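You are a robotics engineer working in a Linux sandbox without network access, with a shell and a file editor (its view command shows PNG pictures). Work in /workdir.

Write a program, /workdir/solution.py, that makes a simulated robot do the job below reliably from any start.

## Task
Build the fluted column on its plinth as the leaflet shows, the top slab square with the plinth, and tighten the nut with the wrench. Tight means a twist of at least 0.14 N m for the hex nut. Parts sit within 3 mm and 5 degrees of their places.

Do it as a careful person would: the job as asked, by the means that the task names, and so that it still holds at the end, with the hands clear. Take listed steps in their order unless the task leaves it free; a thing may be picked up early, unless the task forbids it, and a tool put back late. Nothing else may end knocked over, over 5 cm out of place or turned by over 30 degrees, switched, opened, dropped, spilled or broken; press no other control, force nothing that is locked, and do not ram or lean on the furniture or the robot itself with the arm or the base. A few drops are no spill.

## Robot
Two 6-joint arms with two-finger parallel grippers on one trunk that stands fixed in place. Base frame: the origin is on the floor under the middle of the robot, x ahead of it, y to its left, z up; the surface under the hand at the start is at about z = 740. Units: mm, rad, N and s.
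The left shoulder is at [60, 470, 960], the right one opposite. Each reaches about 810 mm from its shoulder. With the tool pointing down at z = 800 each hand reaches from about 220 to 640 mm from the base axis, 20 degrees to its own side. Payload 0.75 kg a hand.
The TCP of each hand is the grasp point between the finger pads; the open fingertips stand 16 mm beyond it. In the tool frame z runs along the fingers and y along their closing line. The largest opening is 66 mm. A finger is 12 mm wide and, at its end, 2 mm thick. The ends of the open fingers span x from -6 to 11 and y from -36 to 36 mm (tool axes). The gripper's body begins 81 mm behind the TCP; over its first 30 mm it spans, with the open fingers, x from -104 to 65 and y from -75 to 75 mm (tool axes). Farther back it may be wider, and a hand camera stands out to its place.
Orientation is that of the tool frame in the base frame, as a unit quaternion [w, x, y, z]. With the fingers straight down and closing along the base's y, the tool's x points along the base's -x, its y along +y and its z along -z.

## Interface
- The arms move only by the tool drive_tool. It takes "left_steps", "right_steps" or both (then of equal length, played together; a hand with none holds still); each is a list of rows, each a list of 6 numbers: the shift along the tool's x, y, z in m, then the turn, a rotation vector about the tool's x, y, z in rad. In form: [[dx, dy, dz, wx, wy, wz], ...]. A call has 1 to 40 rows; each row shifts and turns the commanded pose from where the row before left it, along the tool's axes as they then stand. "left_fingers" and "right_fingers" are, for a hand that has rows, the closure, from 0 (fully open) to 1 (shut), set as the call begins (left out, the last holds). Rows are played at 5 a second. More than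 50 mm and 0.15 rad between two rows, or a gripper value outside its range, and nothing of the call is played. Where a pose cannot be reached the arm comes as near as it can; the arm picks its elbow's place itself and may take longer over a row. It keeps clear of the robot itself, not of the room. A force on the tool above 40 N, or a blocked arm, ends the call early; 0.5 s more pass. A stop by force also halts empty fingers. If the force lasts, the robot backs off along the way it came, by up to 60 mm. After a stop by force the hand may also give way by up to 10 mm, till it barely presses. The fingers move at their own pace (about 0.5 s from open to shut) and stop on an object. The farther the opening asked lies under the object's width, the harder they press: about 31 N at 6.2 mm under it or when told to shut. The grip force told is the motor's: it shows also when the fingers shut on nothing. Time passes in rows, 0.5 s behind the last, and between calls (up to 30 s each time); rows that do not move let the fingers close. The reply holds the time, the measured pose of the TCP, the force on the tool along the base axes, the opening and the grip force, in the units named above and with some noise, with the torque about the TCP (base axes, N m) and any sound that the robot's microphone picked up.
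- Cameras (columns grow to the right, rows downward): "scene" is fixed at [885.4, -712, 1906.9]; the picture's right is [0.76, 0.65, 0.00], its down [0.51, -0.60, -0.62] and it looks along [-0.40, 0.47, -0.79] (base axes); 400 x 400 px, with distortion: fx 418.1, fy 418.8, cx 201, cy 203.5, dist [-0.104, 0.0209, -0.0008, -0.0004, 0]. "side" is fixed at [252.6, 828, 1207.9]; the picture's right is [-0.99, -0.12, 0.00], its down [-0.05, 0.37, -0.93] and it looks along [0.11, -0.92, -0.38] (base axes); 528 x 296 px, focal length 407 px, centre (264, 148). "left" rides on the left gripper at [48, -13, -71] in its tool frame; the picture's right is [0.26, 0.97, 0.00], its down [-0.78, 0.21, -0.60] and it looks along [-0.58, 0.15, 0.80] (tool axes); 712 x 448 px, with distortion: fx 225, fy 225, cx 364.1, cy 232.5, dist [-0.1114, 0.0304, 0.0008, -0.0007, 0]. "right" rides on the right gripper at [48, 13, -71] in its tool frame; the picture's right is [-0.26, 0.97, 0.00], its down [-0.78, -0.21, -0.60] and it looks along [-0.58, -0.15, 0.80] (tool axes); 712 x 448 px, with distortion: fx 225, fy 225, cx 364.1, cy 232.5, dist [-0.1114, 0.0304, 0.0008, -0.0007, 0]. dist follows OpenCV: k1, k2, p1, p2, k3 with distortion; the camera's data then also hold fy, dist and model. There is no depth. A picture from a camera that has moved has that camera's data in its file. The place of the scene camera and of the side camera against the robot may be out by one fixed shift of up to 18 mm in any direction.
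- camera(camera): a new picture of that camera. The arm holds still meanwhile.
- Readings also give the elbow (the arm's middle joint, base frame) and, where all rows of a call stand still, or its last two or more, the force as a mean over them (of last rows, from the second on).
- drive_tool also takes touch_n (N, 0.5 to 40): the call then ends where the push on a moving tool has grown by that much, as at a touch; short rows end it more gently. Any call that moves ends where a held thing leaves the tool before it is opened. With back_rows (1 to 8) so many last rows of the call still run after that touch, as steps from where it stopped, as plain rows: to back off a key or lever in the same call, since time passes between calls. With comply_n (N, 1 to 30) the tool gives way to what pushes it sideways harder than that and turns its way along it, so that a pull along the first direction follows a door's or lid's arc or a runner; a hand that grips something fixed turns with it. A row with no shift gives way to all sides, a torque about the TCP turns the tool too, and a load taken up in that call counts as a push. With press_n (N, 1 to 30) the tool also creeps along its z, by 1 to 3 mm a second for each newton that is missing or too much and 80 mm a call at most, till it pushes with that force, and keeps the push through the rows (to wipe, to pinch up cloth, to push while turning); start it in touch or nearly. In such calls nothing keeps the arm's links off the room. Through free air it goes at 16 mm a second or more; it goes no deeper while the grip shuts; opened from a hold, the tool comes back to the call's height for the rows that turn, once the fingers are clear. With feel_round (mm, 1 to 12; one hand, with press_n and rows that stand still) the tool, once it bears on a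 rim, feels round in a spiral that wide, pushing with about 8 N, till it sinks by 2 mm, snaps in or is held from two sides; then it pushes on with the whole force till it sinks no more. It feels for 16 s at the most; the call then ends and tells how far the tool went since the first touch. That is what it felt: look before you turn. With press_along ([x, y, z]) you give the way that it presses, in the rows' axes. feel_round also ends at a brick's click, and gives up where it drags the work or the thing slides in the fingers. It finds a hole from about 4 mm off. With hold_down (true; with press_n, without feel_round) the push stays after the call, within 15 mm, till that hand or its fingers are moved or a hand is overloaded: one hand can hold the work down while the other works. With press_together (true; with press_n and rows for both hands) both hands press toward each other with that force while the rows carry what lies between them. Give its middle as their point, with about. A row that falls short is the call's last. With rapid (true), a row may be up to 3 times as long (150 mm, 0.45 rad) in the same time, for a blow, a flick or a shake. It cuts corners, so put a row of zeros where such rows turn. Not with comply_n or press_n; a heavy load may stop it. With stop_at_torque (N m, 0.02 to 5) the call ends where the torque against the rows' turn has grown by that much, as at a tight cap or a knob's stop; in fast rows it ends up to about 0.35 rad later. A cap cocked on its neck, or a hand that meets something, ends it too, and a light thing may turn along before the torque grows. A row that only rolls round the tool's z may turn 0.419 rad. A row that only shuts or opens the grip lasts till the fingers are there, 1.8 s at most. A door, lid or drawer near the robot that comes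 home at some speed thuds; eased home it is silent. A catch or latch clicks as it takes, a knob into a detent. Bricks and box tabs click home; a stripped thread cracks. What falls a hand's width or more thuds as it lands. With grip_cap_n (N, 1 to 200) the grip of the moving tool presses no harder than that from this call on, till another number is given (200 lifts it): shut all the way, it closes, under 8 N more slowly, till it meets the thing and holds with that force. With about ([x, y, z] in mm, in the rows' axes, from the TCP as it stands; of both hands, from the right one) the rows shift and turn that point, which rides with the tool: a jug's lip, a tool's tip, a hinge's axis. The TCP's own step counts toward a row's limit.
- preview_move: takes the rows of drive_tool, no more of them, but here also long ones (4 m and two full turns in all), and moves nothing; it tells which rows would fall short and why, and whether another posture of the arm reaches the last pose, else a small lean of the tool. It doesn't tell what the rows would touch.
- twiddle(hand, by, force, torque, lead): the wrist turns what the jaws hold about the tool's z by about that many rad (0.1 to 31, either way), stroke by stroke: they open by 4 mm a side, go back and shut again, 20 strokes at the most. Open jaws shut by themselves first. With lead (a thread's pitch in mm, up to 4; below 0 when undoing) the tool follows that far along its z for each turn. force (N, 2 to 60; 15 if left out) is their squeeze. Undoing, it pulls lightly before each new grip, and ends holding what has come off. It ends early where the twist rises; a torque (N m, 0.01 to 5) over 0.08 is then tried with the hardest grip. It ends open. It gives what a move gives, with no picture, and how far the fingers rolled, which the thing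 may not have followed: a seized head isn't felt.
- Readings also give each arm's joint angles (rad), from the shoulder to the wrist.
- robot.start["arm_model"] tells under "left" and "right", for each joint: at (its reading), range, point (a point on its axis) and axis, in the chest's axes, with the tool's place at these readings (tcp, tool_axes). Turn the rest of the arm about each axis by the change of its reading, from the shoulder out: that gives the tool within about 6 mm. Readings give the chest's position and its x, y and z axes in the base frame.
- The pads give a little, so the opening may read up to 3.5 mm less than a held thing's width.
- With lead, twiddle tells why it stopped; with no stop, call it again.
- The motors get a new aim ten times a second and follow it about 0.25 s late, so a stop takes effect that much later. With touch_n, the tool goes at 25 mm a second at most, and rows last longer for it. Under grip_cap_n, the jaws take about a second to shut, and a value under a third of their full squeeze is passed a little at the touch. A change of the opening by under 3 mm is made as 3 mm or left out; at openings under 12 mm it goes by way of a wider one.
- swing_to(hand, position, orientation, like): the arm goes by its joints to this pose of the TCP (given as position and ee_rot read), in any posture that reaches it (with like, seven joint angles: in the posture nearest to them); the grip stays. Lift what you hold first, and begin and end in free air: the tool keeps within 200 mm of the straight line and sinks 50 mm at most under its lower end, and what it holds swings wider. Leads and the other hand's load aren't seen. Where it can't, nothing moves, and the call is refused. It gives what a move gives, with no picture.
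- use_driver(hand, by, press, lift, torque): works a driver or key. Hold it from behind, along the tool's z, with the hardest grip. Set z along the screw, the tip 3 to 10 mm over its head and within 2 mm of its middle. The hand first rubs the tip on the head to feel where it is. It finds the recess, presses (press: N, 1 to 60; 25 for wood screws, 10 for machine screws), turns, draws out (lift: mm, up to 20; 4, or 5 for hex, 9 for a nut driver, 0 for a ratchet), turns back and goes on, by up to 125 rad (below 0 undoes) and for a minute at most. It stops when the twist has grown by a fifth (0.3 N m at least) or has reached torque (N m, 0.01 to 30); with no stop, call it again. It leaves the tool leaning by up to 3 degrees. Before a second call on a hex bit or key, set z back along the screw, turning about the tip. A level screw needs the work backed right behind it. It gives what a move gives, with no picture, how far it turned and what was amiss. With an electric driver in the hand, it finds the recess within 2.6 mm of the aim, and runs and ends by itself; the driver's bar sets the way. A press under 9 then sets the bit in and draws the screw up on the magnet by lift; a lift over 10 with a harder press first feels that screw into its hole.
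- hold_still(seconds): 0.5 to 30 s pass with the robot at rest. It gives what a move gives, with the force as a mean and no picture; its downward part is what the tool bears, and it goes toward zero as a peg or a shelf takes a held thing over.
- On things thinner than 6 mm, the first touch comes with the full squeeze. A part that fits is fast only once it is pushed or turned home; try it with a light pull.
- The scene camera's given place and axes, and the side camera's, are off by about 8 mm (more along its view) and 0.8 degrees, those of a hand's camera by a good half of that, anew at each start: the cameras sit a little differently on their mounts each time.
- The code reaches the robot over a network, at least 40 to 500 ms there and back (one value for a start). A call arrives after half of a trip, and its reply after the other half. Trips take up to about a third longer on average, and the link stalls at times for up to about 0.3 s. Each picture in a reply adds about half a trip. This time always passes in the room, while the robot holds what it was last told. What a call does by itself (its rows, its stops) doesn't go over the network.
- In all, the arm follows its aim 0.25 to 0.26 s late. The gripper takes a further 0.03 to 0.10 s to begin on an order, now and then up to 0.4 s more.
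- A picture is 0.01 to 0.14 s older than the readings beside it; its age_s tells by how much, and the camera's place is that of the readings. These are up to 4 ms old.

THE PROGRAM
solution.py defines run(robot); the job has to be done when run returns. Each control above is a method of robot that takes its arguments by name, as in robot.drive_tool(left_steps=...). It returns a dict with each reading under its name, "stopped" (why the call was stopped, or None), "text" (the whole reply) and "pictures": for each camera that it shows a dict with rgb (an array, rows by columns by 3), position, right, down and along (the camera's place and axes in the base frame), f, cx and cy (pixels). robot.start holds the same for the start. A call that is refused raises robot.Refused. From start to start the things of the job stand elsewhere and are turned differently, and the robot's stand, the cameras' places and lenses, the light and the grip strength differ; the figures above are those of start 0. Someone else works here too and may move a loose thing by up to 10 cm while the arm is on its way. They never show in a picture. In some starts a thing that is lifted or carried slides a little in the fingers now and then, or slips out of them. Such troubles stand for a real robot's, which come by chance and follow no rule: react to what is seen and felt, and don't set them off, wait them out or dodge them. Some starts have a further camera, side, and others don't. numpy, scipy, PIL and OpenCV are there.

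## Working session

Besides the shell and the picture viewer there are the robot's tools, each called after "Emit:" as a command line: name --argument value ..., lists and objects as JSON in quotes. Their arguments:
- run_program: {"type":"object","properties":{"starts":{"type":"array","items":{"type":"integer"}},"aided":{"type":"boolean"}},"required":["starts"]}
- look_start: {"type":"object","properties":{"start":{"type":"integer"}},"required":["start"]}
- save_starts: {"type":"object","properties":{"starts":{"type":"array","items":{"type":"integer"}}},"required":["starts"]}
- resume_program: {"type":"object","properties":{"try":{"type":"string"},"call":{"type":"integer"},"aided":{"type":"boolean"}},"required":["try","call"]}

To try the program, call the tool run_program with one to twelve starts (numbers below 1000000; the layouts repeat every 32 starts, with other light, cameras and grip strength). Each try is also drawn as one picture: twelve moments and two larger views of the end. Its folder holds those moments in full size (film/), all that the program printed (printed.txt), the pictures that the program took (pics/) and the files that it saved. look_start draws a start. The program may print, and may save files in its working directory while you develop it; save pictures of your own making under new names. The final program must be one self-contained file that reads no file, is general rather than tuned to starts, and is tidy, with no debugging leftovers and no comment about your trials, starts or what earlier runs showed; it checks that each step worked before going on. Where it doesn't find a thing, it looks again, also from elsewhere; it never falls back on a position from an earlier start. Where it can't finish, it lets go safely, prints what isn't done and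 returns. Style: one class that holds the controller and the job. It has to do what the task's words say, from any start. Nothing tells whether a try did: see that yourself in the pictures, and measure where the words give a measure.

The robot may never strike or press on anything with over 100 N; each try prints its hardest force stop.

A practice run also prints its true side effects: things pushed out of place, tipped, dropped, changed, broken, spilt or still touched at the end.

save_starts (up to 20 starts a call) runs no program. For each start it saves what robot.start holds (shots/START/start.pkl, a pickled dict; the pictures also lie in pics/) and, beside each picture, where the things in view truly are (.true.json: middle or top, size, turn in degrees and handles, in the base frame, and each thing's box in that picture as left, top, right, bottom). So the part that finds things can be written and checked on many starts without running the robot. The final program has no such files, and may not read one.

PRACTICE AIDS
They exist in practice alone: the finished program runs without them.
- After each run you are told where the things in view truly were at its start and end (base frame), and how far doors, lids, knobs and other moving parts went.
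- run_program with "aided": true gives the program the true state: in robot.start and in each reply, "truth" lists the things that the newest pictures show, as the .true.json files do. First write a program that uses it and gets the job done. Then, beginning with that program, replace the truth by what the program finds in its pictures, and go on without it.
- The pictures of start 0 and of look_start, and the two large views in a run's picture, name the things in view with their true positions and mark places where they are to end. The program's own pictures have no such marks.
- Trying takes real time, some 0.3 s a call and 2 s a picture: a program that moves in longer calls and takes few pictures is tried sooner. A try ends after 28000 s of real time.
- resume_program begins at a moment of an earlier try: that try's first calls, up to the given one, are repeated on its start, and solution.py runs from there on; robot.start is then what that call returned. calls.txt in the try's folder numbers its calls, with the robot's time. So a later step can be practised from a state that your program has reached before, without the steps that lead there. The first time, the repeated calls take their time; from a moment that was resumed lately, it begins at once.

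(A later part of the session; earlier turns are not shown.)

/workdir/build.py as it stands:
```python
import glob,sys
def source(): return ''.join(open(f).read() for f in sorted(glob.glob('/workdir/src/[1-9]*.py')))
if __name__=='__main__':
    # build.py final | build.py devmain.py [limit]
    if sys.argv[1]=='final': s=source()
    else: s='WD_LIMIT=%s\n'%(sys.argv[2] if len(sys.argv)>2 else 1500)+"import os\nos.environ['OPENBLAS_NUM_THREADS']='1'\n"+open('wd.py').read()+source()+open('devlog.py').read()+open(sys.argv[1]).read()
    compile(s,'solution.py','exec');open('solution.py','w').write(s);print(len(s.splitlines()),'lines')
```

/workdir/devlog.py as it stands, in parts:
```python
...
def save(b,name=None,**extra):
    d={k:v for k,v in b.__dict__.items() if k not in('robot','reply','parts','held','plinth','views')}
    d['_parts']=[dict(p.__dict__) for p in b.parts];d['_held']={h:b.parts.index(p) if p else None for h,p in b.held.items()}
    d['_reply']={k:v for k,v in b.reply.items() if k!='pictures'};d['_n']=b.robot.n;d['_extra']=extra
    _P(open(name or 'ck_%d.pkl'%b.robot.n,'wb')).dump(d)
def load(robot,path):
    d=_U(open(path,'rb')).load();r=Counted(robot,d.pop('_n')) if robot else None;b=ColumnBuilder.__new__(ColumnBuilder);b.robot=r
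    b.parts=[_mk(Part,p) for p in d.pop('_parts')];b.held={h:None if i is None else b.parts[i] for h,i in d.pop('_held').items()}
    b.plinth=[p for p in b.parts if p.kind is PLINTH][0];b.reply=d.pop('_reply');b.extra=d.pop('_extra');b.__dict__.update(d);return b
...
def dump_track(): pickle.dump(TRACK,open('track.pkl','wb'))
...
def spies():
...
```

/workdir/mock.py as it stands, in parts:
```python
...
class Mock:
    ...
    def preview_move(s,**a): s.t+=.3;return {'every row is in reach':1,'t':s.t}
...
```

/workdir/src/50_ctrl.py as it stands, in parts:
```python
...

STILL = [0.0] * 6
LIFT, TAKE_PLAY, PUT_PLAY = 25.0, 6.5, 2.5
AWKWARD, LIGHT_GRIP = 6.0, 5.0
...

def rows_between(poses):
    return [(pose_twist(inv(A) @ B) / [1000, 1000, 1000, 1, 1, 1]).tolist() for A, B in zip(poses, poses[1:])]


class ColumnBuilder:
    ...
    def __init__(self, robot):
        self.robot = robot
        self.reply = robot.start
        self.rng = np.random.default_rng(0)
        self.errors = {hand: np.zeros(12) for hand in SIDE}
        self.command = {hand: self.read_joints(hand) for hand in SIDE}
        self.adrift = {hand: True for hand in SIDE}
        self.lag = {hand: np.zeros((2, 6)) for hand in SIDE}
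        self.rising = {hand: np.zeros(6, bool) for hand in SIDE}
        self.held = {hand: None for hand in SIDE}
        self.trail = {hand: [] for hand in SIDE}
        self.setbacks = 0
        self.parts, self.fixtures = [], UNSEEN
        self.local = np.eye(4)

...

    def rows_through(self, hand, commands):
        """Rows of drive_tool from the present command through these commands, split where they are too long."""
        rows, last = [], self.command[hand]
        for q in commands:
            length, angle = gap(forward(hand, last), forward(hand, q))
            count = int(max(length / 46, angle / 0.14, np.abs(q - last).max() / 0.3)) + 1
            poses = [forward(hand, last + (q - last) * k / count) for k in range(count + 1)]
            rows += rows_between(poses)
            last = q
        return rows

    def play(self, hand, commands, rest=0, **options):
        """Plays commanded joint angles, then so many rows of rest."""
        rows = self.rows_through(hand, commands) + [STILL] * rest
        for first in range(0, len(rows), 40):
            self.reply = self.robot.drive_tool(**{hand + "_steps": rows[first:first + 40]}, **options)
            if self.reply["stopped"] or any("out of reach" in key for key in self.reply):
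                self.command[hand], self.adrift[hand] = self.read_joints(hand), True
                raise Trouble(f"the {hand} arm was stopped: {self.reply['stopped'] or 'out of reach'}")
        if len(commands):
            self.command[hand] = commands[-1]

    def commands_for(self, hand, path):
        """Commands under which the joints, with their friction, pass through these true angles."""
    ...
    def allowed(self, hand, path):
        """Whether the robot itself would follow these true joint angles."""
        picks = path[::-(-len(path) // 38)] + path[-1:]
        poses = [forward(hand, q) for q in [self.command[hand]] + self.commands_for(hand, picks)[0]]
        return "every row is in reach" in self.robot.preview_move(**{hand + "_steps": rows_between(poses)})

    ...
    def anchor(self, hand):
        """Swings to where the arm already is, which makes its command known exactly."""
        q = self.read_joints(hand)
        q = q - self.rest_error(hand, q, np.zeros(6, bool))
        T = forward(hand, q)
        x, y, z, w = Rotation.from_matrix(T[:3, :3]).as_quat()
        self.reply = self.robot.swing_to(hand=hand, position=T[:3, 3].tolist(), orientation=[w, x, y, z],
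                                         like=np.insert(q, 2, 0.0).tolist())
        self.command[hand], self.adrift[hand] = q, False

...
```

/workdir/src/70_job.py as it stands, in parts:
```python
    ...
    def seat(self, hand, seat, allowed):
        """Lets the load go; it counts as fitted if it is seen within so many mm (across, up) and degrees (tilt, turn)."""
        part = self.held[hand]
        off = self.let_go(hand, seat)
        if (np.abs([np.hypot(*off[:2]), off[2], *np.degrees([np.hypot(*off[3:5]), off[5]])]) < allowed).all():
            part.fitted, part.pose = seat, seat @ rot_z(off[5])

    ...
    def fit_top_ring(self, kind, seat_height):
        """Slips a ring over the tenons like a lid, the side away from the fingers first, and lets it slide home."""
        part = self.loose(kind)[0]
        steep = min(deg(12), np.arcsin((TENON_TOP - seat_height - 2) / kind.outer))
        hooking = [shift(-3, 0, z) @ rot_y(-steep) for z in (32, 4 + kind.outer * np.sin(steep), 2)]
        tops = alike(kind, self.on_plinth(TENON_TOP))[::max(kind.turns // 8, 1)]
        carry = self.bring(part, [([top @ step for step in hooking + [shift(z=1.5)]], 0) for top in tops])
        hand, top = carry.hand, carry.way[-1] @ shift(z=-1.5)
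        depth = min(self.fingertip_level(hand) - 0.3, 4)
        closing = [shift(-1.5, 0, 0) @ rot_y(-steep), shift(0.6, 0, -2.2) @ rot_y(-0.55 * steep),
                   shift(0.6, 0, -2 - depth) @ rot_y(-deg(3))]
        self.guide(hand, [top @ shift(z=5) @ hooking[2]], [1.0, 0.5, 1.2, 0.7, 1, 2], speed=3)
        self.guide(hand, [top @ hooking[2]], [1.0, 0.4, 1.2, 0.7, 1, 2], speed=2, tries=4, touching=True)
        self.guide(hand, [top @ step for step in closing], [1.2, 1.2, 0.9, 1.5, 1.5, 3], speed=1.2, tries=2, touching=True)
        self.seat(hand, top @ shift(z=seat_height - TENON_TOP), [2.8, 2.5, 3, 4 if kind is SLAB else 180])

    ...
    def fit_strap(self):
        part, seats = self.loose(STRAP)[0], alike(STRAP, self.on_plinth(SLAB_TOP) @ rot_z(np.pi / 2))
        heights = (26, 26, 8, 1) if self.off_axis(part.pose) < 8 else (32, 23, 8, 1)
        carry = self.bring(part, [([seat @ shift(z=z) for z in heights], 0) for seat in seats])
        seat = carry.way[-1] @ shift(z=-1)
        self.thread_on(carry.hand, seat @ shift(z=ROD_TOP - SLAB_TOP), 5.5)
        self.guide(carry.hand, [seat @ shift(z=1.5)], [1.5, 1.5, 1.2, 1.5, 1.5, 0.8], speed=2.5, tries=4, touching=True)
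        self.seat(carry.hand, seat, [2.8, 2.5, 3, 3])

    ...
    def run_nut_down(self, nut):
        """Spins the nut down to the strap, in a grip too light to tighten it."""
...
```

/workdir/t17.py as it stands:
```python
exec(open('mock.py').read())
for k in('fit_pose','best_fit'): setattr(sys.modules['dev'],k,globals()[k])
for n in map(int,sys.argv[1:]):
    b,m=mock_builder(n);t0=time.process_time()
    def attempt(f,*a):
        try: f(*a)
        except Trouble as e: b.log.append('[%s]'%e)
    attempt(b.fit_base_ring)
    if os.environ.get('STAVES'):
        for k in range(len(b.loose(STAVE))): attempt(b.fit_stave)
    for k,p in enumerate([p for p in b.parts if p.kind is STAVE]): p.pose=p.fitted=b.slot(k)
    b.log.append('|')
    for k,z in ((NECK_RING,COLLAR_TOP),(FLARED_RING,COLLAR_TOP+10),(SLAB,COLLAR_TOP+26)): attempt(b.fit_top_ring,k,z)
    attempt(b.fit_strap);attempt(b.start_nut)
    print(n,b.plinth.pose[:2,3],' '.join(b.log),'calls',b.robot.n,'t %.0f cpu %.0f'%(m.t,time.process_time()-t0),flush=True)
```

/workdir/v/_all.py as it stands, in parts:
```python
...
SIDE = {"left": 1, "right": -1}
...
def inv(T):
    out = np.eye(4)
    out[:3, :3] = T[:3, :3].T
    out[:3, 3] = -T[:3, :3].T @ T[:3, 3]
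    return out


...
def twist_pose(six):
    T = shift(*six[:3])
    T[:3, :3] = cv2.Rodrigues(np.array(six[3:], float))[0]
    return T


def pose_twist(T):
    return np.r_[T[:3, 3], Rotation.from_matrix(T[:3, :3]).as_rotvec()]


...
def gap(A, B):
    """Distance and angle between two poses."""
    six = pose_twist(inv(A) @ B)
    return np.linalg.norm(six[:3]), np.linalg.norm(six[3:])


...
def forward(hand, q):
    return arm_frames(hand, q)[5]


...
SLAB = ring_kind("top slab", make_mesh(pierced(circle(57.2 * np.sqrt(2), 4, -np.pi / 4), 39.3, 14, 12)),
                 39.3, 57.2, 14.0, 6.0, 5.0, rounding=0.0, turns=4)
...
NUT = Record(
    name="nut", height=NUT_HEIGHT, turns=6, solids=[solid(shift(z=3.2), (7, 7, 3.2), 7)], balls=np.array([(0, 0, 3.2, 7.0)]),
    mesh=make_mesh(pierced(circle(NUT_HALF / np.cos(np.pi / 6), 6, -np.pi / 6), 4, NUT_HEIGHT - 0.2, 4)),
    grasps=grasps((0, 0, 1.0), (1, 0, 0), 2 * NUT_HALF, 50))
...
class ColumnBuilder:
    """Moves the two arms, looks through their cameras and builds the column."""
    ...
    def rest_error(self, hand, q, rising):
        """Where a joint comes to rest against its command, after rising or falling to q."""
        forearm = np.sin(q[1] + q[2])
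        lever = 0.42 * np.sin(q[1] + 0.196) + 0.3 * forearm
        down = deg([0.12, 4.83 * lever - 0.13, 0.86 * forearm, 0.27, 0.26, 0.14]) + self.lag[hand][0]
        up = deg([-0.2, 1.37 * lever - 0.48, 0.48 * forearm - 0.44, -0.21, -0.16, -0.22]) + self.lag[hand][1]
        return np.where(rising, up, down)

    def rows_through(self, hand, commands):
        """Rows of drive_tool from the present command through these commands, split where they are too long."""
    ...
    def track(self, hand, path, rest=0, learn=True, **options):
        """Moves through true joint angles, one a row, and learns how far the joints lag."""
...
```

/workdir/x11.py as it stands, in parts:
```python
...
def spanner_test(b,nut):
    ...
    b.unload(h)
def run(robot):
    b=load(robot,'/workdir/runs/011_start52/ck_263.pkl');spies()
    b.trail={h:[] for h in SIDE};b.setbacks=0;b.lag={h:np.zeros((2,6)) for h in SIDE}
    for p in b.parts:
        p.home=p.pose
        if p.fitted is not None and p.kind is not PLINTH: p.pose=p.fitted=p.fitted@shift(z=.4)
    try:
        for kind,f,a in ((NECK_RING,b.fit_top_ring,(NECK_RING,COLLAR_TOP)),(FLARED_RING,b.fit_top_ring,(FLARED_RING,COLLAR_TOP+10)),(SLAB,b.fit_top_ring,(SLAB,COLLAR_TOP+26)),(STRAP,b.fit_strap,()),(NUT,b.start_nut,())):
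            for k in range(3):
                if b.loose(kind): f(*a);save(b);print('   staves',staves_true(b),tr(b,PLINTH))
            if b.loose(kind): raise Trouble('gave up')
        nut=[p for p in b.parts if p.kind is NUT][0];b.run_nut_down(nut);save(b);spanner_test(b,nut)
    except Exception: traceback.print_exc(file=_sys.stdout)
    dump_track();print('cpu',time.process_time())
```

View /workdir/v/a.png

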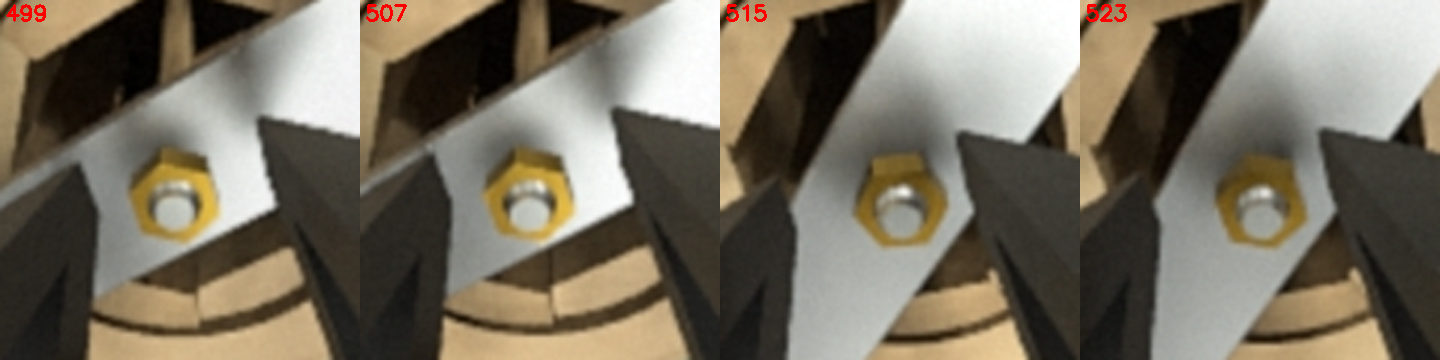

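```bash
cd /workdir && cat > t43.py <<'E'
from dev import *
exec(open('devlog.py').read())
T=pickle.load(open(f'runs/{sys.argv[1]}/track.pkl','rb'));h=sys.argv[2]
b=ColumnBuilder.__new__(ColumnBuilder);b.lag={k:np.zeros((2,6)) for k in SIDE};ris=np.zeros(6,bool)
for t in T:
    if t['hand']!=h or not len(t['commands']): continue
    C=np.vstack([t['c0'],t['commands']]);D=np.diff(C,axis=0)
    for d in D: ris=np.where(np.abs(d)>1e-5,d>0,ris)
    exp=C[-1]+b.rest_error(h,C[-1],ris);A,B=forward(h,exp),forward(h,t['q'])
    if len(D)>=4: print(t['n'],len(D),'dq',np.degrees(t['q']-exp).round(1),'dx',(B[:3,3]-A[:3,3]).round(1),t['held'] or '')
E
python3 t43.py 012_start52 right | awk 'NR%2==0 || $1>440'
```

```text
270 4 dq [-0.2 -0.1  0.1  0.  -0.2  0. ] dx [ 0.2 -0.8  0.1] 
274 5 dq [-0.  -0.2 -0.6 -0.2 -0.2  0.2] dx [5.5 1.  1.9] neck ring
282 4 dq [-0.2 -0.2  0.4 -0.2 -0.4 -0.1] dx [ 1.8 -2.1 -0.3] neck ring
289 7 dq [ 0.  -0.3  0.3  0.1 -0.4 -0. ] dx [-0.3  0.4  0.9] 
295 4 dq [-0.  -0.2 -0.1 -0.6 -0.   0.6] dx [ 1.2 -1.5  1.2] 
299 5 dq [ 0.1 -0.2  0.3 -0.2 -0.3 -0.1] dx [-0.4 -0.1  0.5] flared ring
304 4 dq [-0.   0.1 -0.4 -0.5  0.5  0.5] dx [ 1.1 -1.3  0.8] flared ring
312 19 dq [-0.1  0.2 -0.  -0.3 -0.1 -0. ] dx [ 1.3 -0.8 -1.2] flared ring
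319 21 dq [-0.3  0.1  0.  -0.3 -0.3 -0.2] dx [ 0.7 -2.6 -0.7] 
323 6 dq [-0.2 -0.2 -0.  -0.  -0.1 -0.1] dx [ 1.2 -1.5  1.5] 
329 29 dq [-0.1 -0.1  0.2 -0.1 -0.1 -0.3] dx [ 0.8 -1.3  0. ] top slab
336 17 dq [-0.   0.1 -0.2 -0.2 -0.  -0. ] dx [1.2 0.1 0.7] top slab
344 33 dq [ 0.   0.1  0.2 -0.6 -0.1  0.8] dx [-0.9 -0.3 -1.3] 
348 6 dq [-0.3  0.1  0.3 -0.5 -0.3  0.2] dx [-0.5 -2.5 -1.9] 
353 7 dq [-0.2  0.3 -0.1 -0.1 -0.1  0.1] dx [ 0.6 -1.3 -2. ] 
359 5 dq [-0.1  0.  -0.3 -0.6 -0.2  0.4] dx [ 3.2 -0.3  1. ] 
363 5 dq [-0.3  0.4 -0.3  0.5  0.2 -0.4] dx [ 0.7 -1.5 -2.1] strap
372 7 dq [-0.1  0.4 -0.3 -0.2 -0.  -0.1] dx [ 1.8 -0.4 -1.9] strap
376 7 dq [-0.  -0.3  0.3 -0.5 -0.3 -0.1] dx [ 1.2 -1.7  0.8] 
382 5 dq [-0.  -0.1  0.1 -0.2 -0.3  0. ] dx [ 0.7 -0.5  0.1] 
386 5 dq [ 0.   0.5 -0.5 -0.6  0.4 -0.1] dx [ 1.2 -0.5 -2.7] strap
399 5 dq [-0.   0.1 -0.2 -0.4 -0.1 -0.3] dx [ 1.8 -0.7 -0.2] strap
405 26 dq [-0.1 -0.   0.3 -0.4 -0.5  0. ] dx [ 1.4 -0.9 -0.8] 
409 5 dq [-0.2 -0.1  0.4 -0.4 -0.5  0.4] dx [ 1.4 -1.5 -0.9] 
416 29 dq [-0.1  0.1 -0.2 -0.2  0.2  0. ] dx [ 1. -1.  0.] nut
430 6 dq [-0.2 -0.1 -0.1 -0.2 -0.3 -0.1] dx [ 2.7 -1.1  1.9] nut
437 8 dq [ 0.  -0.  -0.1  0.1 -0.  -0.2] dx [-0.1  0.5  0.7] 
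443 25 dq [-0.  -0.4  0.7 -0.3 -0.5  0. ] dx [ 0.7 -1.   0.3] 
446 4 dq [-0.1 -0.4  0.1  0.1 -0.2 -0.2] dx [0.4 0.1 3.1] 
450 29 dq [-0.2 -0.1  0.2 -0.4 -0.4  0.1] dx [ 2.4 -1.9 -0.1] 
452 25 dq [-0.1 -0.4  0.3 -0.4 -0.4 -0.3] dx [ 1.9 -1.2  2.5] 
454 4 dq [-0.1 -0.3  0.5 -0.4 -0.6  0. ] dx [ 2.3 -1.5  0.9] 
456 29 dq [-0.3  0.2 -0.  -0.4 -0.4 -0.2] dx [ 3.9 -1.9 -1.6] 
458 25 dq [-0.2 -0.2 -0.  -0.4 -0.3  0. ] dx [ 2.9 -1.8  2. ] 
460 4 dq [-0.1 -0.1 -0.7 -0.4  0.3 -0.2] dx [ 2.8 -1.3  4.5] 
464 29 dq [-0.4 -0.  -0.3 -0.3 -0.6 -0.3] dx [ 5.3 -1.6  2. ] 
466 25 dq [-0.3 -0.1 -0.3 -0.4 -0.2 -0.3] dx [ 4.1 -1.9  2.7] 
468 4 dq [-0.2 -0.  -0.6 -0.3  0.1 -0.3] dx [ 3.3 -1.4  3.2] 
472 29 dq [-0.3  0.5 -0.7 -0.4 -0.2 -0.4] dx [ 4.7 -1.  -0.9] 
474 25 dq [-0.4  0.2 -0.6 -0.4 -0.2 -0.3] dx [ 5.5 -1.8  1.8] 
476 4 dq [-0.3 -0.1 -0.6 -0.6 -0.1 -0.5] dx [ 5.1 -1.9  4.4] 
480 29 dq [-0.2  0.1 -0.7 -0.1 -0.1 -0.5] dx [ 3.5 -0.1  2.7] 
482 25 dq [-0.4  0.1 -0.4 -0.4 -0.3 -0.3] dx [ 5.5 -2.3  1.7] 
484 4 dq [-0.4 -0.1 -0.4 -0.6 -0.4 -0.3] dx [ 5.5 -2.2  2.8] 
488 29 dq [-0.2  0.3 -0.7 -0.3 -0.  -0.7] dx [ 3.7 -0.7  0.7] 
490 25 dq [-0.6  0.4 -1.2 -0.5  0.  -0.5] dx [ 7.9 -3.1  2.4] 
492 5 dq [-0.7  0.1 -0.5 -0.4 -0.3 -0.6] dx [ 7.2 -4.   2.2] 
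496 29 dq [-0.3  0.2 -1.4 -0.2  0.3 -0.8] dx [ 4.6 -0.1  5.2] 
498 25 dq [-0.6  0.6 -1.5 -0.5  0.3 -0.6] dx [ 8.  -3.   2.2] 
500 4 dq [-0.5  0.6 -1.4 -0.6  0.1 -0.8] dx [ 7.8 -2.4  2.1] 
504 29 dq [-0.3  0.7 -1.7 -0.2  0.3 -1. ] dx [5.8 0.3 2.4] 
506 25 dq [-0.8  0.7 -1.7 -0.4  0.2 -0.6] dx [ 9.5 -3.1  2.1] 
508 4 dq [-0.6  0.5 -1.9 -0.4  0.3 -0.8] dx [ 8.8 -1.9  5.4] 
512 6 dq [-1.   0.4 -2.  -0.5  0.5 -0.8] dx [10.8 -4.7  7.1] 
516 12 dq [-0.8  1.  -1.9 -0.2  0.4 -0.9] dx [ 8.6 -2.4  0.7] 
520 5 dq [-0.8  0.8 -1.9 -0.3  0.9 -1. ] dx [ 7.9 -4.5  1.9] 
524 5 dq [-0.7  0.7 -2.4 -0.4  0.7 -0.8] dx [ 9.5 -2.5  6.1] 
```

```bash
cd /workdir && cat > t44.py <<'E'
from dev import *
exec(open('devlog.py').read())
T=pickle.load(open(f'runs/{sys.argv[1]}/track.pkl','rb'));h=sys.argv[2]
b=ColumnBuilder.__new__(ColumnBuilder);b.lag={k:np.zeros((2,6)) for k in SIDE};ris=np.zeros(6,bool)
H={'r4':lambda r:np.round(r,4),'r5':lambda r:np.round(r,5),'r4/3':lambda r:np.r_[np.round(r[:3],4),np.round(r[3:],3)],
 'dead.1':lambda r:np.r_[r[:3]*(np.linalg.norm(r[:3])>1e-4),r[3:]],'dead.2':lambda r:np.r_[r[:3]*(np.linalg.norm(r[:3])>2e-4),r[3:]],'dead.5':lambda r:np.r_[r[:3]*(np.linalg.norm(r[:3])>5e-4),r[3:]]}
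X=None
for t in T:
    if t['hand']!=h or not len(t['commands']): continue
    if X is None: X={k:forward(h,t['c0']) for k in H}
    b.command={h:t['c0']};rows=np.array(b.rows_through(h,t['commands']))
    for k in H:
        for r in rows: X[k]=X[k]@twist_pose(H[k](r)*[1e3,1e3,1e3,1,1,1])
    C=np.vstack([t['c0'],t['commands']]);D=np.diff(C,axis=0)
    for d in D: ris=np.where(np.abs(d)>1e-5,d>0,ris)
    exp=C[-1]+b.rest_error(h,C[-1],ris);A,B=forward(h,exp),forward(h,t['q'])
    if len(D)>=20: print(t['n'],(B[:3,3]-A[:3,3]).round(1),'|',*[(X[k][:3,3]-forward(h,C[-1])[:3,3]).round(1) for k in H])
    if t['n'] in(496,498): print((rows[[0,1,2,3,10,-2,-1]]*1000).round(2))
E
python3 t44.py 012_start52 right
```

```text
276 [ 0.6 -1.   0.5] | [ 0.2 -0.1 -0.1] [ 0.  0. -0.] [-0.7 -0.   0.6] [ 0. -0.  0.] [ 0. -0.  0.] [ 0. -0.  0.]
319 [ 0.7 -2.6 -0.7] | [ 1.2 -0.5  0.3] [ 0.  0. -0.] [0.3 0.2 1. ] [ 0. -0.  0.] [ 0. -0.  0.] [ 0.2 -0.   2.1]
329 [ 0.8 -1.3  0. ] | [ 1.  -0.1  0.3] [ 0. -0. -0.] [0.1 0.5 0.9] [0. 0. 0.] [0. 0. 0.] [ 0.1 -0.   1.9]
344 [-0.9 -0.3 -1.3] | [ 1.2 -0.4 -0.2] [ 0.  0. -0.] [1.4 0.1 0. ] [0. 0. 0.] [0. 0. 0.] [0.2 0.4 3. ]
357 [ 0.8 -1.5 -0.6] | [ 0.7  0.  -0.6] [0.  0.1 0. ] [ 0.9  0.9 -0.1] [0. 0. 0.] [0. 0. 0.] [0.2 0.4 3. ]
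366 [-2.1 -0.6 -0.7] | [ 0.7 -0.1 -0.8] [0.  0.1 0. ] [ 0.1 -0.   0.1] [0. 0. 0.] [0. 0. 0.] [0.2 0.4 3. ]
380 [ 1.2 -1.   0.4] | [ 0.7 -0.3 -0.6] [-0.   0.1  0. ] [-0.2 -0.3  0.2] [0. 0. 0.] [0. 0. 0.] [0.2 0.4 3.5]
405 [ 1.4 -0.9 -0.8] | [ 0.8 -0.3 -0.2] [-0.  0.  0.] [ 1.1  1.6 -0.1] [0. 0. 0.] [ 0.   0.  -0.1] [0.2 0.4 3.3]
416 [ 1. -1.  0.] | [ 0.7 -0.8 -0.3] [ 0.  0. -0.] [ 0.4 -0.9  0.6] [0. 0. 0.] [ 0.1 -0.  -0. ] [0.3 0.3 3.4]
435 [ 2.4 -1.1  1.1] | [ 0.5 -0.5 -0.2] [ 0.   0.  -0.1] [ 0.3 -0.4  0.7] [0. 0. 0.] [ 0.1 -0.  -0.2] [ 0.6 -0.3  3. ]
443 [ 0.7 -1.   0.3] | [ 0.6 -0.5 -0.2] [ 0.   0.1 -0.1] [ 0.3 -0.5  0.7] [0. 0. 0.] [ 0.1 -0.  -0.2] [ 0.6 -0.3  3. ]
450 [ 2.4 -1.9 -0.1] | [ 0.8 -0.6 -0.3] [ 0.   0.1 -0. ] [ 0.5 -0.6  0.5] [0. 0. 0.] [ 0.1  0.1 -0.1] [-4.5  1.5  3.5]
452 [ 1.9 -1.2  2.5] | [ 1.3 -0.9 -0.2] [ 0.   0.1 -0.1] [ 1.  -0.9  0.7] [0. 0. 0.] [ 0.1  0.1 -0.1] [1.1 0.4 3.2]
456 [ 3.9 -1.9 -1.6] | [ 1.6 -1.  -0.2] [ 0.   0.1 -0.1] [ 1.3 -0.9  0.7] [0. 0. 0.] [ 0.2  0.2 -0.1] [-4.   2.   3.7]
458 [ 2.9 -1.8  2. ] | [ 2.2 -1.2 -0.2] [-0.   0.1 -0.1] [ 1.9 -1.2  0.7] [0. 0. 0.] [ 0.2  0.2 -0.1] [1.5 0.9 3.4]
464 [ 5.3 -1.6  2. ] | [ 2.6 -1.2 -0.3] [-0.   0.1 -0.1] [ 2.2 -1.2  0.6] [0. 0. 0.] [ 0.2  0.3 -0.1] [-3.4  2.8  3.9]
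466 [ 4.1 -1.9  2.7] | [ 3.1 -1.5 -0.2] [-0.   0.1 -0.1] [ 2.9 -1.5  0.7] [0. 0. 0.] [ 0.2  0.3 -0.1] [2.2 1.7 3.6]
472 [ 4.7 -1.  -0.9] | [ 3.6 -1.5 -0.3] [-0.   0.2 -0.1] [ 3.3 -1.5  0.5] [0. 0. 0.] [ 0.2  0.5 -0.1] [-2.4  3.3  4.1]
474 [ 5.5 -1.8  1.8] | [ 4.2 -1.7 -0.4] [-0.1  0.2 -0.1] [ 3.9 -1.7  0.5] [0. 0. 0.] [ 0.2  0.5 -0.1] [3.1 2.6 3.8]
480 [ 3.5 -0.1  2.7] | [ 4.5 -2.  -0.4] [-0.1  0.2 -0.1] [ 4.2 -2.   0.4] [0. 0. 0.] [ 0.2  0.6 -0.1] [-2.1  4.   4.4]
482 [ 5.5 -2.3  1.7] | [ 4.9 -2.1 -0.3] [-0.1  0.2 -0.1] [ 4.6 -2.1  0.5] [0. 0. 0.] [ 0.2  0.6 -0.1] [3.5 2.9 4.1]
488 [ 3.7 -0.7  0.7] | [ 5.5 -1.9 -0.4] [-0.1  0.2 -0.1] [ 5.2 -2.   0.4] [0. 0. 0.] [ 0.3  0.7 -0. ] [-1.8  4.2  4.6]
490 [ 7.9 -3.1  2.4] | [ 6.1 -2.1 -0.5] [-0.1  0.2 -0.1] [ 5.8 -2.2  0.4] [0. 0. 0.] [ 0.3  0.7 -0. ] [3.8 3.4 4.3]
496 [ 4.6 -0.1  5.2] | [ 6.8 -2.3 -0.5] [-0.1  0.3 -0.2] [ 6.5 -2.4  0.3] [0. 0. 0.] [ 0.2  0.8 -0. ] [-0.9  5.2  4.7]
[[ -0.31   0.    -0.18  -0.68  -0.37 116.4 ]
 [ -0.65  -3.77  19.35 -24.79  -8.86 109.54]
 [ -0.42   1.04   0.01  -7.1   -1.68 112.3 ]
 [ -0.    -0.36   0.02   0.02  -0.   112.31]
 [  0.01  -0.35   0.04  -0.03   0.02 112.28]
 [ -0.    -0.24   0.04   0.05   0.01  72.8 ]
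 [ -0.    -0.13   0.02   0.02   0.    39.2 ]]
498 [ 8.  -3.   2.2] | [ 7.3 -2.4 -0.6] [-0.1  0.3 -0.2] [ 7.  -2.5  0.3] [0. 0. 0.] [ 0.2  0.8 -0. ] [4.6 4.5 4.4]
[[   2.36    0.5    -4.47    4.35    3.29 -136.7 ]
 [  -0.13    3.75   18.85   20.15   17.64 -133.38]
 [   0.05    0.43   -0.07   -0.06   -0.03 -130.75]
 [   0.05    0.43   -0.08   -0.05   -0.04 -130.78]
 [   0.16    0.45   -0.07   -0.21    0.53 -130.96]
 [  -0.09    0.23   -0.01   -0.02   -0.01  -85.43]
 [   2.52    1.55    0.28   -0.62   -0.    -40.59]]
504 [5.8 0.3 2.4] | [ 7.9 -2.3 -0.6] [-0.1  0.3 -0.2] [ 7.5 -2.4  0.3] [0. 0. 0.] [ 0.2  0.9 -0. ] [-0.   6.3  4.9]
506 [ 9.5 -3.1  2.1] | [ 8.4 -2.5 -0.6] [-0.1  0.3 -0.2] [ 8.1 -2.6  0.2] [0. 0. 0.] [ 0.2  0.9 -0. ] [5.5 5.6 4.6]
```

```bash
cd /workdir && python3 - <<'E'
def sub(f,a,b,n=1):
    s=open(f).read();assert s.count(a)>=1,(f,a);open(f,'w').write(s.replace(a,b) if n==0 else s.replace(a,b,n))
C='src/50_ctrl.py'
sub(C,'''def rows_between(poses):
    return [(pose_twist(inv(A) @ B) / [1000, 1000, 1000, 1, 1, 1]).tolist() for A, B in zip(poses, poses[1:])]
''','''def rows_along(start, poses):
    """Rows through these poses, and where they end.  The robot reads four decimals, so each row mends the last."""
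    rows = []
    for T in poses:
        rows.append(np.round(pose_twist(inv(start) @ T) / ROW_UNITS, 4).tolist())
        start = start @ twist_pose(rows[-1] * ROW_UNITS)
    return rows, start
''')
sub(C,"STILL = [0.0] * 6\n","STILL, ROW_UNITS = [0.0] * 6, np.array([1000, 1000, 1000, 1, 1, 1])\n")
s=open(C).read();a=s.index("    def rows_through");b=s.index("        for first in range(0, len(rows), 40):")
s=s[:a]+'''    def play(self, hand, commands, rest=0, **options):
        """Plays commanded joint angles, in shorter rows where they lie far apart, then so many rows of rest."""
        poses = []
        for last, q in zip([self.command[hand], *commands], commands):
            length, angle = gap(forward(hand, last), forward(hand, q))
            count = int(max(length / 46, angle / 0.14, np.abs(q - last).max() / 0.3)) + 1
            poses += [forward(hand, step) for step in np.linspace(last, q, count + 1)[1:]]
        rows, self.aim[hand] = rows_along(self.aim[hand], poses)
        rows += [STILL] * rest
'''+s[b:]
s=s.replace('''        poses = [forward(hand, q) for q in [self.command[hand]] + self.commands_for(hand, picks)[0]]
        return "every row is in reach" in self.robot.preview_move(**{hand + "_steps": rows_between(poses)})''','''        rows = rows_along(self.aim[hand], [forward(hand, q) for q in self.commands_for(hand, picks)[0]])[0]
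        return "every row is in reach" in self.robot.preview_move(**{hand + "_steps": rows})''')
s=s.replace("        self.adrift = {hand: True for hand in SIDE}\n","        self.aim = {hand: forward(hand, self.command[hand]) for hand in SIDE}\n        self.adrift = {hand: True for hand in SIDE}\n")
s=s.replace("        self.command[hand], self.adrift[hand] = q, False","        self.command[hand], self.aim[hand], self.adrift[hand] = q, T, False")
s=s.replace('''        q = q - self.rest_error(hand, q, np.zeros(6, bool))
''','''        q = q - self.rest_error(hand, q, self.rising[hand]) / 2 - self.rest_error(hand, q, ~self.rising[hand]) / 2
''')
open(C,'w').write(s)
sub('src/70_job.py',"self.seat(carry.hand, seat, [2.8, 2.5, 3, 3])","self.seat(carry.hand, seat, [3.5, 6, 4, 3])")
sub('src/70_job.py',"[2.8, 2.5, 3, 4 if kind is SLAB else 180]","[3.5, 4, 3, 3.5 if kind is SLAB else 180]")
s=open('x11.py').read();a=s.index('def run(robot)')
open('x12.py','w').write(s[:a]+'''def run(robot):
    b=load(robot,'/workdir/runs/012_start52/ck_438.pkl');spies()
    b.aim={h:forward(h,b.command[h]) for h in SIDE};b.adrift={h:True for h in SIDE}
    try:
        nut=[p for p in b.parts if p.kind is NUT][0];b.run_nut_down(nut);save(b);spanner_test(b,nut)
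    except Exception: traceback.print_exc(file=_sys.stdout)
    dump_track();print('cpu',time.process_time())
''')
E
python3 t17.py 0 && python3 build.py x12.py 2000
```

```text
0 [415. -10.] r-30(5.4) | r-20(3.3) r-20(2.7) r+20(2.7) l-50(3.0) r-20(4.9) calls 121 t 217 cpu 2
1776 lines
```

Emit:
resume_program --try "012_start52" --call 438 --aided true

```text
start 52: the program ran to its end; ended at 1121 s after 274 calls; force stops 0; side effects: none; picture: runs/013_start52/film.png
truly, at the start (base frame, mm): fluted stave middle [591.0, 68.0, 821.0], turned 159.0 degrees; fluted stave middle [334.0, -36.0, 826.0], turned 108.0 degrees; fluted stave middle [400.0, 23.0, 821.0], turned 83.0 degrees; fluted stave middle [390.0, 250.0, 821.0], turned -142.0 degrees; fluted stave middle [275.0, 111.0, 821.0], turned -29.0 degrees; fluted stave middle [554.0, 13.0, 821.0], turned -48.0 degrees; fluted stave middle [460.0, 34.0, 821.0], turned 92.0 degrees; fluted stave middle [682.0, 131.0, 821.0], turned -131.0 degrees; base ring middle [294.0, -279.0, 750.0], turned -73.0 degrees; thin neck ring middle [317.0, -439.0, 745.0], turned 93.0 degrees; flared ring middle [503.0, -322.0, 748.0], turned 39.0 degrees; square top slab middle [480.0, -526.0, 747.0], turned -39.0 degrees; steel strap middle [453.0, -205.0, 742.0], turned 1.0 degrees; hex nut middle [335.0, -155.0, 760.0], turned -90.0 degrees; spanner middle [285.0, -60.0, 759.0], turned -90.0 degrees; column plinth middle [465.0, -110.0, 845.0], turned -90.0 degrees
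truly, at the end (base frame, mm): fluted stave middle [441.0, -84.0, 849.0], turned 135.0 degrees; fluted stave middle [489.0, -135.0, 849.0], turned -47.0 degrees; fluted stave middle [466.0, -74.0, 849.0], turned 89.0 degrees; fluted stave middle [439.0, -135.0, 849.0], turned -136.0 degrees; fluted stave middle [464.0, -145.0, 849.0], turned -91.0 degrees; fluted stave middle [500.0, -111.0, 849.0], turned 0.0 degrees; fluted stave middle [490.0, -85.0, 849.0], turned 44.0 degrees; fluted stave middle [429.0, -110.0, 849.0], turned 180.0 degrees; base ring middle [465.0, -109.0, 774.0], turned 65.0 degrees; thin neck ring middle [465.0, -110.0, 898.0], turned -90.0 degrees; flared ring middle [464.0, -110.0, 911.0], turned -28.0 degrees; square top slab middle [464.0, -110.0, 926.0], turned 86.0 degrees; steel strap middle [464.0, -110.0, 935.0], turned 85.0 degrees; hex nut middle [465.0, -110.0, 941.0], turned 14.0 degrees; spanner middle [288.0, -61.0, 759.0], turned -91.0 degrees; column plinth middle [465.0, -110.0, 845.0], turned -90.0 degrees
```

```bash
cd /workdir; cat runs/013_start52/log.txt | cut -c1-230; cat runs/013_start52/printed.txt | tail -5
```

```text
 438   638s plan_strokes right lean 0 sweep 180 cost 4.7
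 447   653s spot_nut z6.46 behind -0 T[ -1.  -1. 208.] y-47.0 t0
 455   674s spot_nut z5.83 behind -1 T[  0.  -1. 207.] y136.0 t0
 461   692s spot_nut z4.62 behind 1 T[  0.  -1. 207.] y-44.0 t0
 469   712s spot_nut z3.82 behind 1 T[ -1.  -1. 206.] y136.0 t0
 476   730s spot_nut z3.25 behind 1 T[ -1.  -1. 206.] y-44.0 t0
 483   749s spot_nut z2.48 behind -1 T[ -1.  -1. 205.] y136.0 t0
 490   772s spot_nut z1.87 behind -0 T[ -1.  -1. 204.] y-44.0 t0
 496   793s spot_nut z1.50 behind -0 T[ -1.  -1. 204.] y136.0 t0
 503   815s spot_nut z1.08 behind -3 T[ -1.  -1. 203.] y-44.0 t0
 509   835s spot_nut z0.65 behind -0 T[ -1.  -1. 202.] y135.0 t0
 515   844s spot_nut z0.50 behind 1 T[ -1.  -1. 202.] y105.0 t0
 521   855s spot_nut z0.70 behind -1 T[  0.   0. 202.] y75.0 t0
 527   864s spot_nut z0.55 behind 2 T[  0.  -1. 202.] y45.0 t0
 533   871s spot_nut z0.06 behind 2 T[ -1.   0. 202.] y15.0 t0
 541   882s spot_nut z0.27 behind -0 T[ -1.   0. 202.] y-15.0 t0
 547   894s spot_nut z0.22 behind 3 T[ -1.   0. 202.] y-45.0 t0
 553   906s spot_nut z0.05 behind 1 T[ -1.   0. 202.] y-74.0 t0
 559   918s spot_nut z-0.26 behind -2 T[ -1.  -1. 202.] y-105.0 t0
 566   927s spot_nut z-0.05 behind 1 T[  0.   0. 201.] y-135.0 t0
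 574   937s spot_nut z-0.15 behind -0 T[  0.   1. 201.] y-165.0 t0
 582   947s spot_nut z-0.24 behind -1 T[  0.   0. 201.] y165.0 t0
 588   959s spot_nut z-0.52 behind 0 T[  0.   0. 201.] y135.0 t0
 594   968s spot_nut z-0.74 behind 3 T[  0.   0. 201.] y106.0 t0
 600   977s spot_nut z0.01 behind 19 T[  0.   0. 201.] y91.0 t0
 606   986s spot_nut z0.45 behind 19 T[  0.   0. 201.] y91.0 t0
 611   996s check   spanner score 0.54 n200 moved [-1.  -0.9  0.4 -0.  -0.   0.1]
 613   998s check   spanner score 0.58 n413 moved [ 0.  -0.1  0.8 -0.  -0.   0. ]
 616  1003s take    spanner right w12.5 lean 0 cost 3.0 width 12.7 at [ 287. -133.  753.]
 621  1014s gauge   score 0.65 n145 doubt [0.2 0.3 0.6] moved [ 0.5  0.3  2.  -2.   0.4 -0.1] local [-1.   1.1  0.2]
sweep 90 T[ 41. -93. 209.] y111.0 t5 T[  0.   0. 201.] y91.0 t0
 623  1016s guide   z199.7 calls 2 off [ 1.7  0.2  0.2  0.1 -0.1  0. ] F[-9. -6. -4.]
 624  1016s gauge   score 0.64 n145 doubt [0.1 0.2 0.3] moved [-0.1 -0.1 -0.2 -0.1  0.  -0. ] local [-1.1  1.   0.4]
 630  1023s guide   z199.7 calls 6 off [-0.4  0.6 -0.6 -0.2 -0.1 -0.2] F[11.  8.  0.]
 632  1026s guide   z199.8 calls 2 off [-6.6 -1.  -0.1  0.1  0.4 -0.8] F[ -7. -10.  -3.]
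 633  1026s gauge   score 0.65 n142 doubt [0.2 0.3 0.5] moved [ 0.7 -0.6 -0.7  0.5  2.2 -0.4] local [-0.8  1.5  0.9]
in [-6.1 -0.9 -1.2  0.6  2.6 -1.2] T[ 30. -77. 203.] y110.0 t2 T[ -1.   1. 201.] y92.0 t0 F[ -7. -10.  -3.] tz-0.75 w12.7 g30.1
635 turn 3 [-3.4 -0.3 -1.8  0.1  0.1 -3.3] S T[ 26. -77. 199.] y107.0 t5 N T[ -1.   1. 201.] y92.0 t0 P T[ -1.   0. 105.] y-90.0 t0 F[13.  8.  1.] tz1.06 w12.7 g30.1
637 turn 6 [ 0.1 -0.4 -0.8  0.1 -0.  -6.2] S T[ 20. -75. 200.] y105.0 t5 N T[ -1.   0. 201.] y92.0 t0 P T[ -1.   0. 105.] y-90.0 t0 F[13.  8.  1.] tz0.92 w12.7 g29.5
639 turn 9 [ 0.4 -0.4 -0.6 -0.2 -0.  -9. ] S T[ 16. -76. 200.] y102.0 t5 N T[ -1.   0. 201.] y90.0 t0 P T[ -1.   0. 105.] y-90.0 t0 F[ 7.  5. -2.] tz0.60 w12.7 g30.0
641 turn 12 [  0.3  -0.4  -0.3  -0.3  -0.  -11.9] S T[ 13. -76. 200.] y99.0 t5 N T[ -1.   0. 201.] y87.0 t0 P T[ -1.   0. 105.] y-90.0 t0 F[ 8.  6. -2.] tz0.60 w12.7 g30.0
643 turn 15 [ -0.1  -0.8  -0.3  -0.2   0.2 -14.7] S T[  9. -77. 200.] y96.0 t5 N T[ -1.   0. 201.] y85.0 t0 P T[ -1.   0. 105.] y-90.0 t0 F[ 9.  6. -0.] tz0.79 w12.7 g29.9
645 turn 18 [  0.   -0.7  -0.6  -0.3   0.2 -17.9] S T[  5. -77. 200.] y93.0 t5 N T[ -1.   0. 201.] y81.0 t0 P T[ -1.   0. 105.] y-90.0 t0 F[11.  7.  0.] tz0.85 w12.7 g30.1
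647 turn 21 [ -0.   -0.7  -0.6  -0.2  -0.1 -20.7] S T[  1. -78. 200.] y90.0 t5 N T[ -1.   0. 201.] y78.0 t0 P T[ -1.   0. 105.] y-90.0 t0 F[ 8.  5. -2.] tz0.63 w12.7 g30.2
649 turn 24 [ -0.1  -0.8  -0.8  -0.1  -0.1 -23.7] S T[ -3. -78. 200.] y87.0 t5 N T[ -1.   0. 201.] y76.0 t0 P T[ -1.   0. 105.] y-90.0 t0 F[10.  6. -0.] tz0.76 w12.7 g30.2
651 turn 27 [ -0.3  -0.8  -0.7  -0.2  -0.1 -26.4] S T[ -6. -77. 200.] y85.0 t5 N T[ -1.   0. 201.] y73.0 t0 P T[ -1.   0. 105.] y-90.0 t0 F[10.  6.  1.] tz0.77 w12.7 g30.0
653 turn 30 [ -0.3  -0.7  -0.8  -0.1   0.  -29.9] S T[-11. -77. 200.] y81.0 t5 N T[ -1.   0. 201.] y70.0 t0 P T[ -1.   0. 105.] y-90.0 t0 F[10.  6. -1.] tz0.66 w12.7 g30.3
655 turn 33 [ -0.4  -0.8  -0.7  -0.1   0.  -32.9] S T[-15. -76. 200.] y78.0 t5 N T[ -1.   0. 201.] y66.0 t0 P T[ -1.   0. 105.] y-90.0 t0 F[11.  7.  0.] tz0.69 w12.7 g29.7
657 turn 36 [ -0.3  -1.   -0.7  -0.4  -0.1 -35.7] S T[-19. -76. 199.] y75.0 t5 N T[  0.   0. 201.] y64.0 t0 P T[  0.   0. 105.] y-90.0 t0 F[ 9.  6. -2.] tz0.59 w12.7 g29.8
659 turn 39 [ -0.6  -0.9  -0.6  -0.    0.  -38.9] S T[-23. -74. 200.] y72.0 t5 N T[  0.   0. 201.] y61.0 t0 P T[  0.   0. 105.] y-90.0 t0 F[10.  6.  0.] tz0.62 w12.7 g29.3
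661 turn 42 [ -0.7  -1.   -0.7  -0.2  -0.1 -41.6] S T[-26. -73. 199.] y70.0 t5 N T[  0.   0. 201.] y58.0 t0 P T[  0.   0. 105.] y-90.0 t0 F[ 8.  5. -2.] tz0.57 w12.7 g30.1
663 turn 45 [ -0.8  -0.8  -0.7  -0.1   0.1 -44.9] S T[-30. -72. 200.] y66.0 t5 N T[  0.   0. 201.] y55.0 t0 P T[  0.   0. 105.] y-91.0 t0 F[11.  6.  1.] tz0.56 w12.7 g29.4
665 turn 48 [ -1.   -0.9  -0.6  -0.1  -0.2 -47.5] S T[-33. -71. 199.] y64.0 t5 N T[  0.   0. 201.] y52.0 t0 P T[  0.   0. 105.] y-91.0 t0 F[ 9.  5. -0.] tz0.56 w12.7 g29.9
667 turn 51 [ -1.   -0.7  -0.6  -0.2  -0.  -50.7] S T[-37. -69. 199.] y61.0 t5 N T[  0.   0. 201.] y49.0 t0 P T[  0.   0. 105.] y-91.0 t0 F[11.  7. -0.] tz0.50 w12.7 g29.8
669 turn 54 [ -1.3  -0.8  -0.7  -0.2   0.3 -53.6] S T[-40. -67. 200.] y58.0 t5 N T[  0.   0. 201.] y46.0 t0 P T[  0.   0. 105.] y-91.0 t0 F[11.  7.  0.] tz0.52 w12.7 g30.0
671 turn 57 [ -1.3  -0.9  -0.8  -0.3  -0.  -56.5] S T[-44. -65. 199.] y55.0 t5 N T[  0.   0. 201.] y43.0 t0 P T[  0.   0. 105.] y-91.0 t0 F[10.  6. -0.] tz0.51 w12.7 g30.2
673 turn 60 [ -1.2  -1.   -0.5  -0.    0.  -59.4] S T[-47. -63. 200.] y52.0 t5 N T[  0.   0. 201.] y40.0 t0 P T[  0.   0. 105.] y-91.0 t0 F[ 6.  3. -2.] tz0.42 w12.7 g30.0
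675 turn 63 [ -1.4  -1.   -0.5  -0.3  -0.2 -62.6] S T[-50. -60. 199.] y49.0 t5 N T[  0.   0. 201.] y37.0 t0 P T[  0.   0. 105.] y-91.0 t0 F[ 8.  4. -0.] tz0.42 w12.7 g30.3
677 turn 66 [ -1.9  -0.8  -0.3  -0.3   0.  -65.7] S T[-53. -57. 200.] y46.0 t5 N T[  0.   0. 201.] y34.0 t0 P T[  0.   0. 105.] y-91.0 t0 F[10.  7.  0.] tz0.33 w12.7 g29.7
679 turn 69 [ -1.8  -0.8  -0.   -0.2   0.1 -68.5] S T[-56. -55. 200.] y44.0 t5 N T[  0.   0. 201.] y32.0 t0 P T[  0.   0. 105.] y-91.0 t0 F[ 8.  5. -1.] tz0.35 w12.7 g30.1
681 turn 72 [ -1.5  -0.8  -0.   -0.2   0.2 -71.2] S T[-58. -52. 200.] y41.0 t5 N T[  0.   0. 201.] y29.0 t0 P T[  0.   0. 105.] y-91.0 t0 F[ 8.  4. -2.] tz0.37 w12.7 g30.1
683 turn 75 [ -2.   -0.6  -0.1  -0.3   0.1 -74.5] S T[-61. -49. 200.] y38.0 t5 N T[  0.   0. 201.] y26.0 t0 P T[  0.   0. 105.] y-91.0 t0 F[ 8.  4. -1.] tz0.30 w12.7 g30.4
685 turn 78 [ -2.2  -1.    1.3  -0.3  -0.  -77.2] S T[-63. -46. 201.] y35.0 t4 N T[  0.   0. 201.] y24.0 t0 P T[  0.   0. 105.] y-91.0 t0 F[-2. -6. -6.] tz0.58 w12.7 g30.1
687 turn 81 [ -2.2  -0.8   0.2  -0.1  -0.  -80.1] S T[-65. -43. 200.] y32.0 t5 N T[  0.   0. 201.] y21.0 t0 P T[  0.   0. 105.] y-91.0 t0 F[ -6. -10.  -1.] tz0.69 w12.7 g30.0
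689 turn 84 [ -1.8  -1.1   0.   -0.2   0.2 -83. ] S T[-67. -39. 200.] y30.0 t5 N T[  0.   1. 201.] y18.0 t0 P T[  0.   0. 105.] y-91.0 t0 F[ -8. -11.  -3.] tz0.80 w12.9 g29.8
691 turn 87 [ -2.1  -0.9   0.   -0.2   0.2 -85.9] S T[-69. -36. 200.] y27.0 t5 N T[  0.   1. 201.] y15.0 t0 P T[  0.   0. 105.] y-91.0 t0 F[-5. -9. -2.] tz0.77 w12.9 g29.8
693 turn 90 [ -2.1  -0.8  -0.4  -0.1  -0.  -88.8] S T[-71. -32. 200.] y24.0 t5 N T[  0.   1. 201.] y12.0 t0 P T[  0.   0. 105.] y-91.0 t0 F[-5. -9. -2.] tz0.77 w12.9 g29.8
695 back 87 [ -1.3   1.1  -1.7   0.3   0.3 -87.2] S T[-71. -35. 199.] y24.0 t5 N T[  0.   0. 201.] y12.0 t0 P T[  0.   0. 105.] y-91.0 t0 F[ 7.  7. -1.] tz-0.25 w12.7 g29.7
697 back 84 [ -0.8   0.4  -0.9   0.2   0.2 -84.3] S T[-69. -37. 200.] y27.0 t5 N T[  0.   0. 201.] y12.0 t0 P T[  0.   0. 105.] y-91.0 t0 F[ 4.  4. -1.] tz-0.11 w12.7 g29.9
699 back 81 [ -1.   -0.   -1.6   0.1   0.2 -81.4] S T[-67. -40. 199.] y30.0 t5 N T[  0.   0. 201.] y12.0 t0 P T[  0.   0. 105.] y-91.0 t0 F[ 7.  7. -0.] tz-0.25 w12.7 g30.2
701 back 78 [ -0.2  -0.6  -1.3   0.1  -0.1 -78.8] S T[-65. -43. 199.] y32.0 t5 N T[  0.   0. 201.] y13.0 t0 P T[  0.   0. 105.] y-90.0 t0 F[7. 8. 0.] tz-0.35 w12.7 g29.1
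 702  1102s gauge   score 0.67 n152 doubt [0.3 0.3 0.6] moved [-1.1 -0.7  3.3 -1.5 -4.8 -0.2] local [-0.2  1.6  0.4]
out T[  0.   0. 201.] y14.0 t0 T[  0.   0. 105.] y-90.0 t0
 707  1114s gauge   score 0.66 n146 doubt [0.3 0.3 0.7] moved [-1.4  1.9 -6.1  1.7  1.4  1.8] local [ 0.2  2.4 -0.1]
 708  1116s guide   z20.3 calls 1 off [ 1.3 -1.6 -0.8 -0.3 -0.  -0.3] F[-5. -8.  2.]
 709  1117s guide   z14.3 calls 1 off [-0.7  1.   0.9  0.3  0.3 -0.1] F[-3. -5.  3.]
 712  1121s let_go  off [ 2.1 -0.2  1.1 -0.3  0.5 -1.5] TRUE [-177.   49.   19.] r183.7 az165 yaw -91.0 tilt 2
cpu 11.557013429
```

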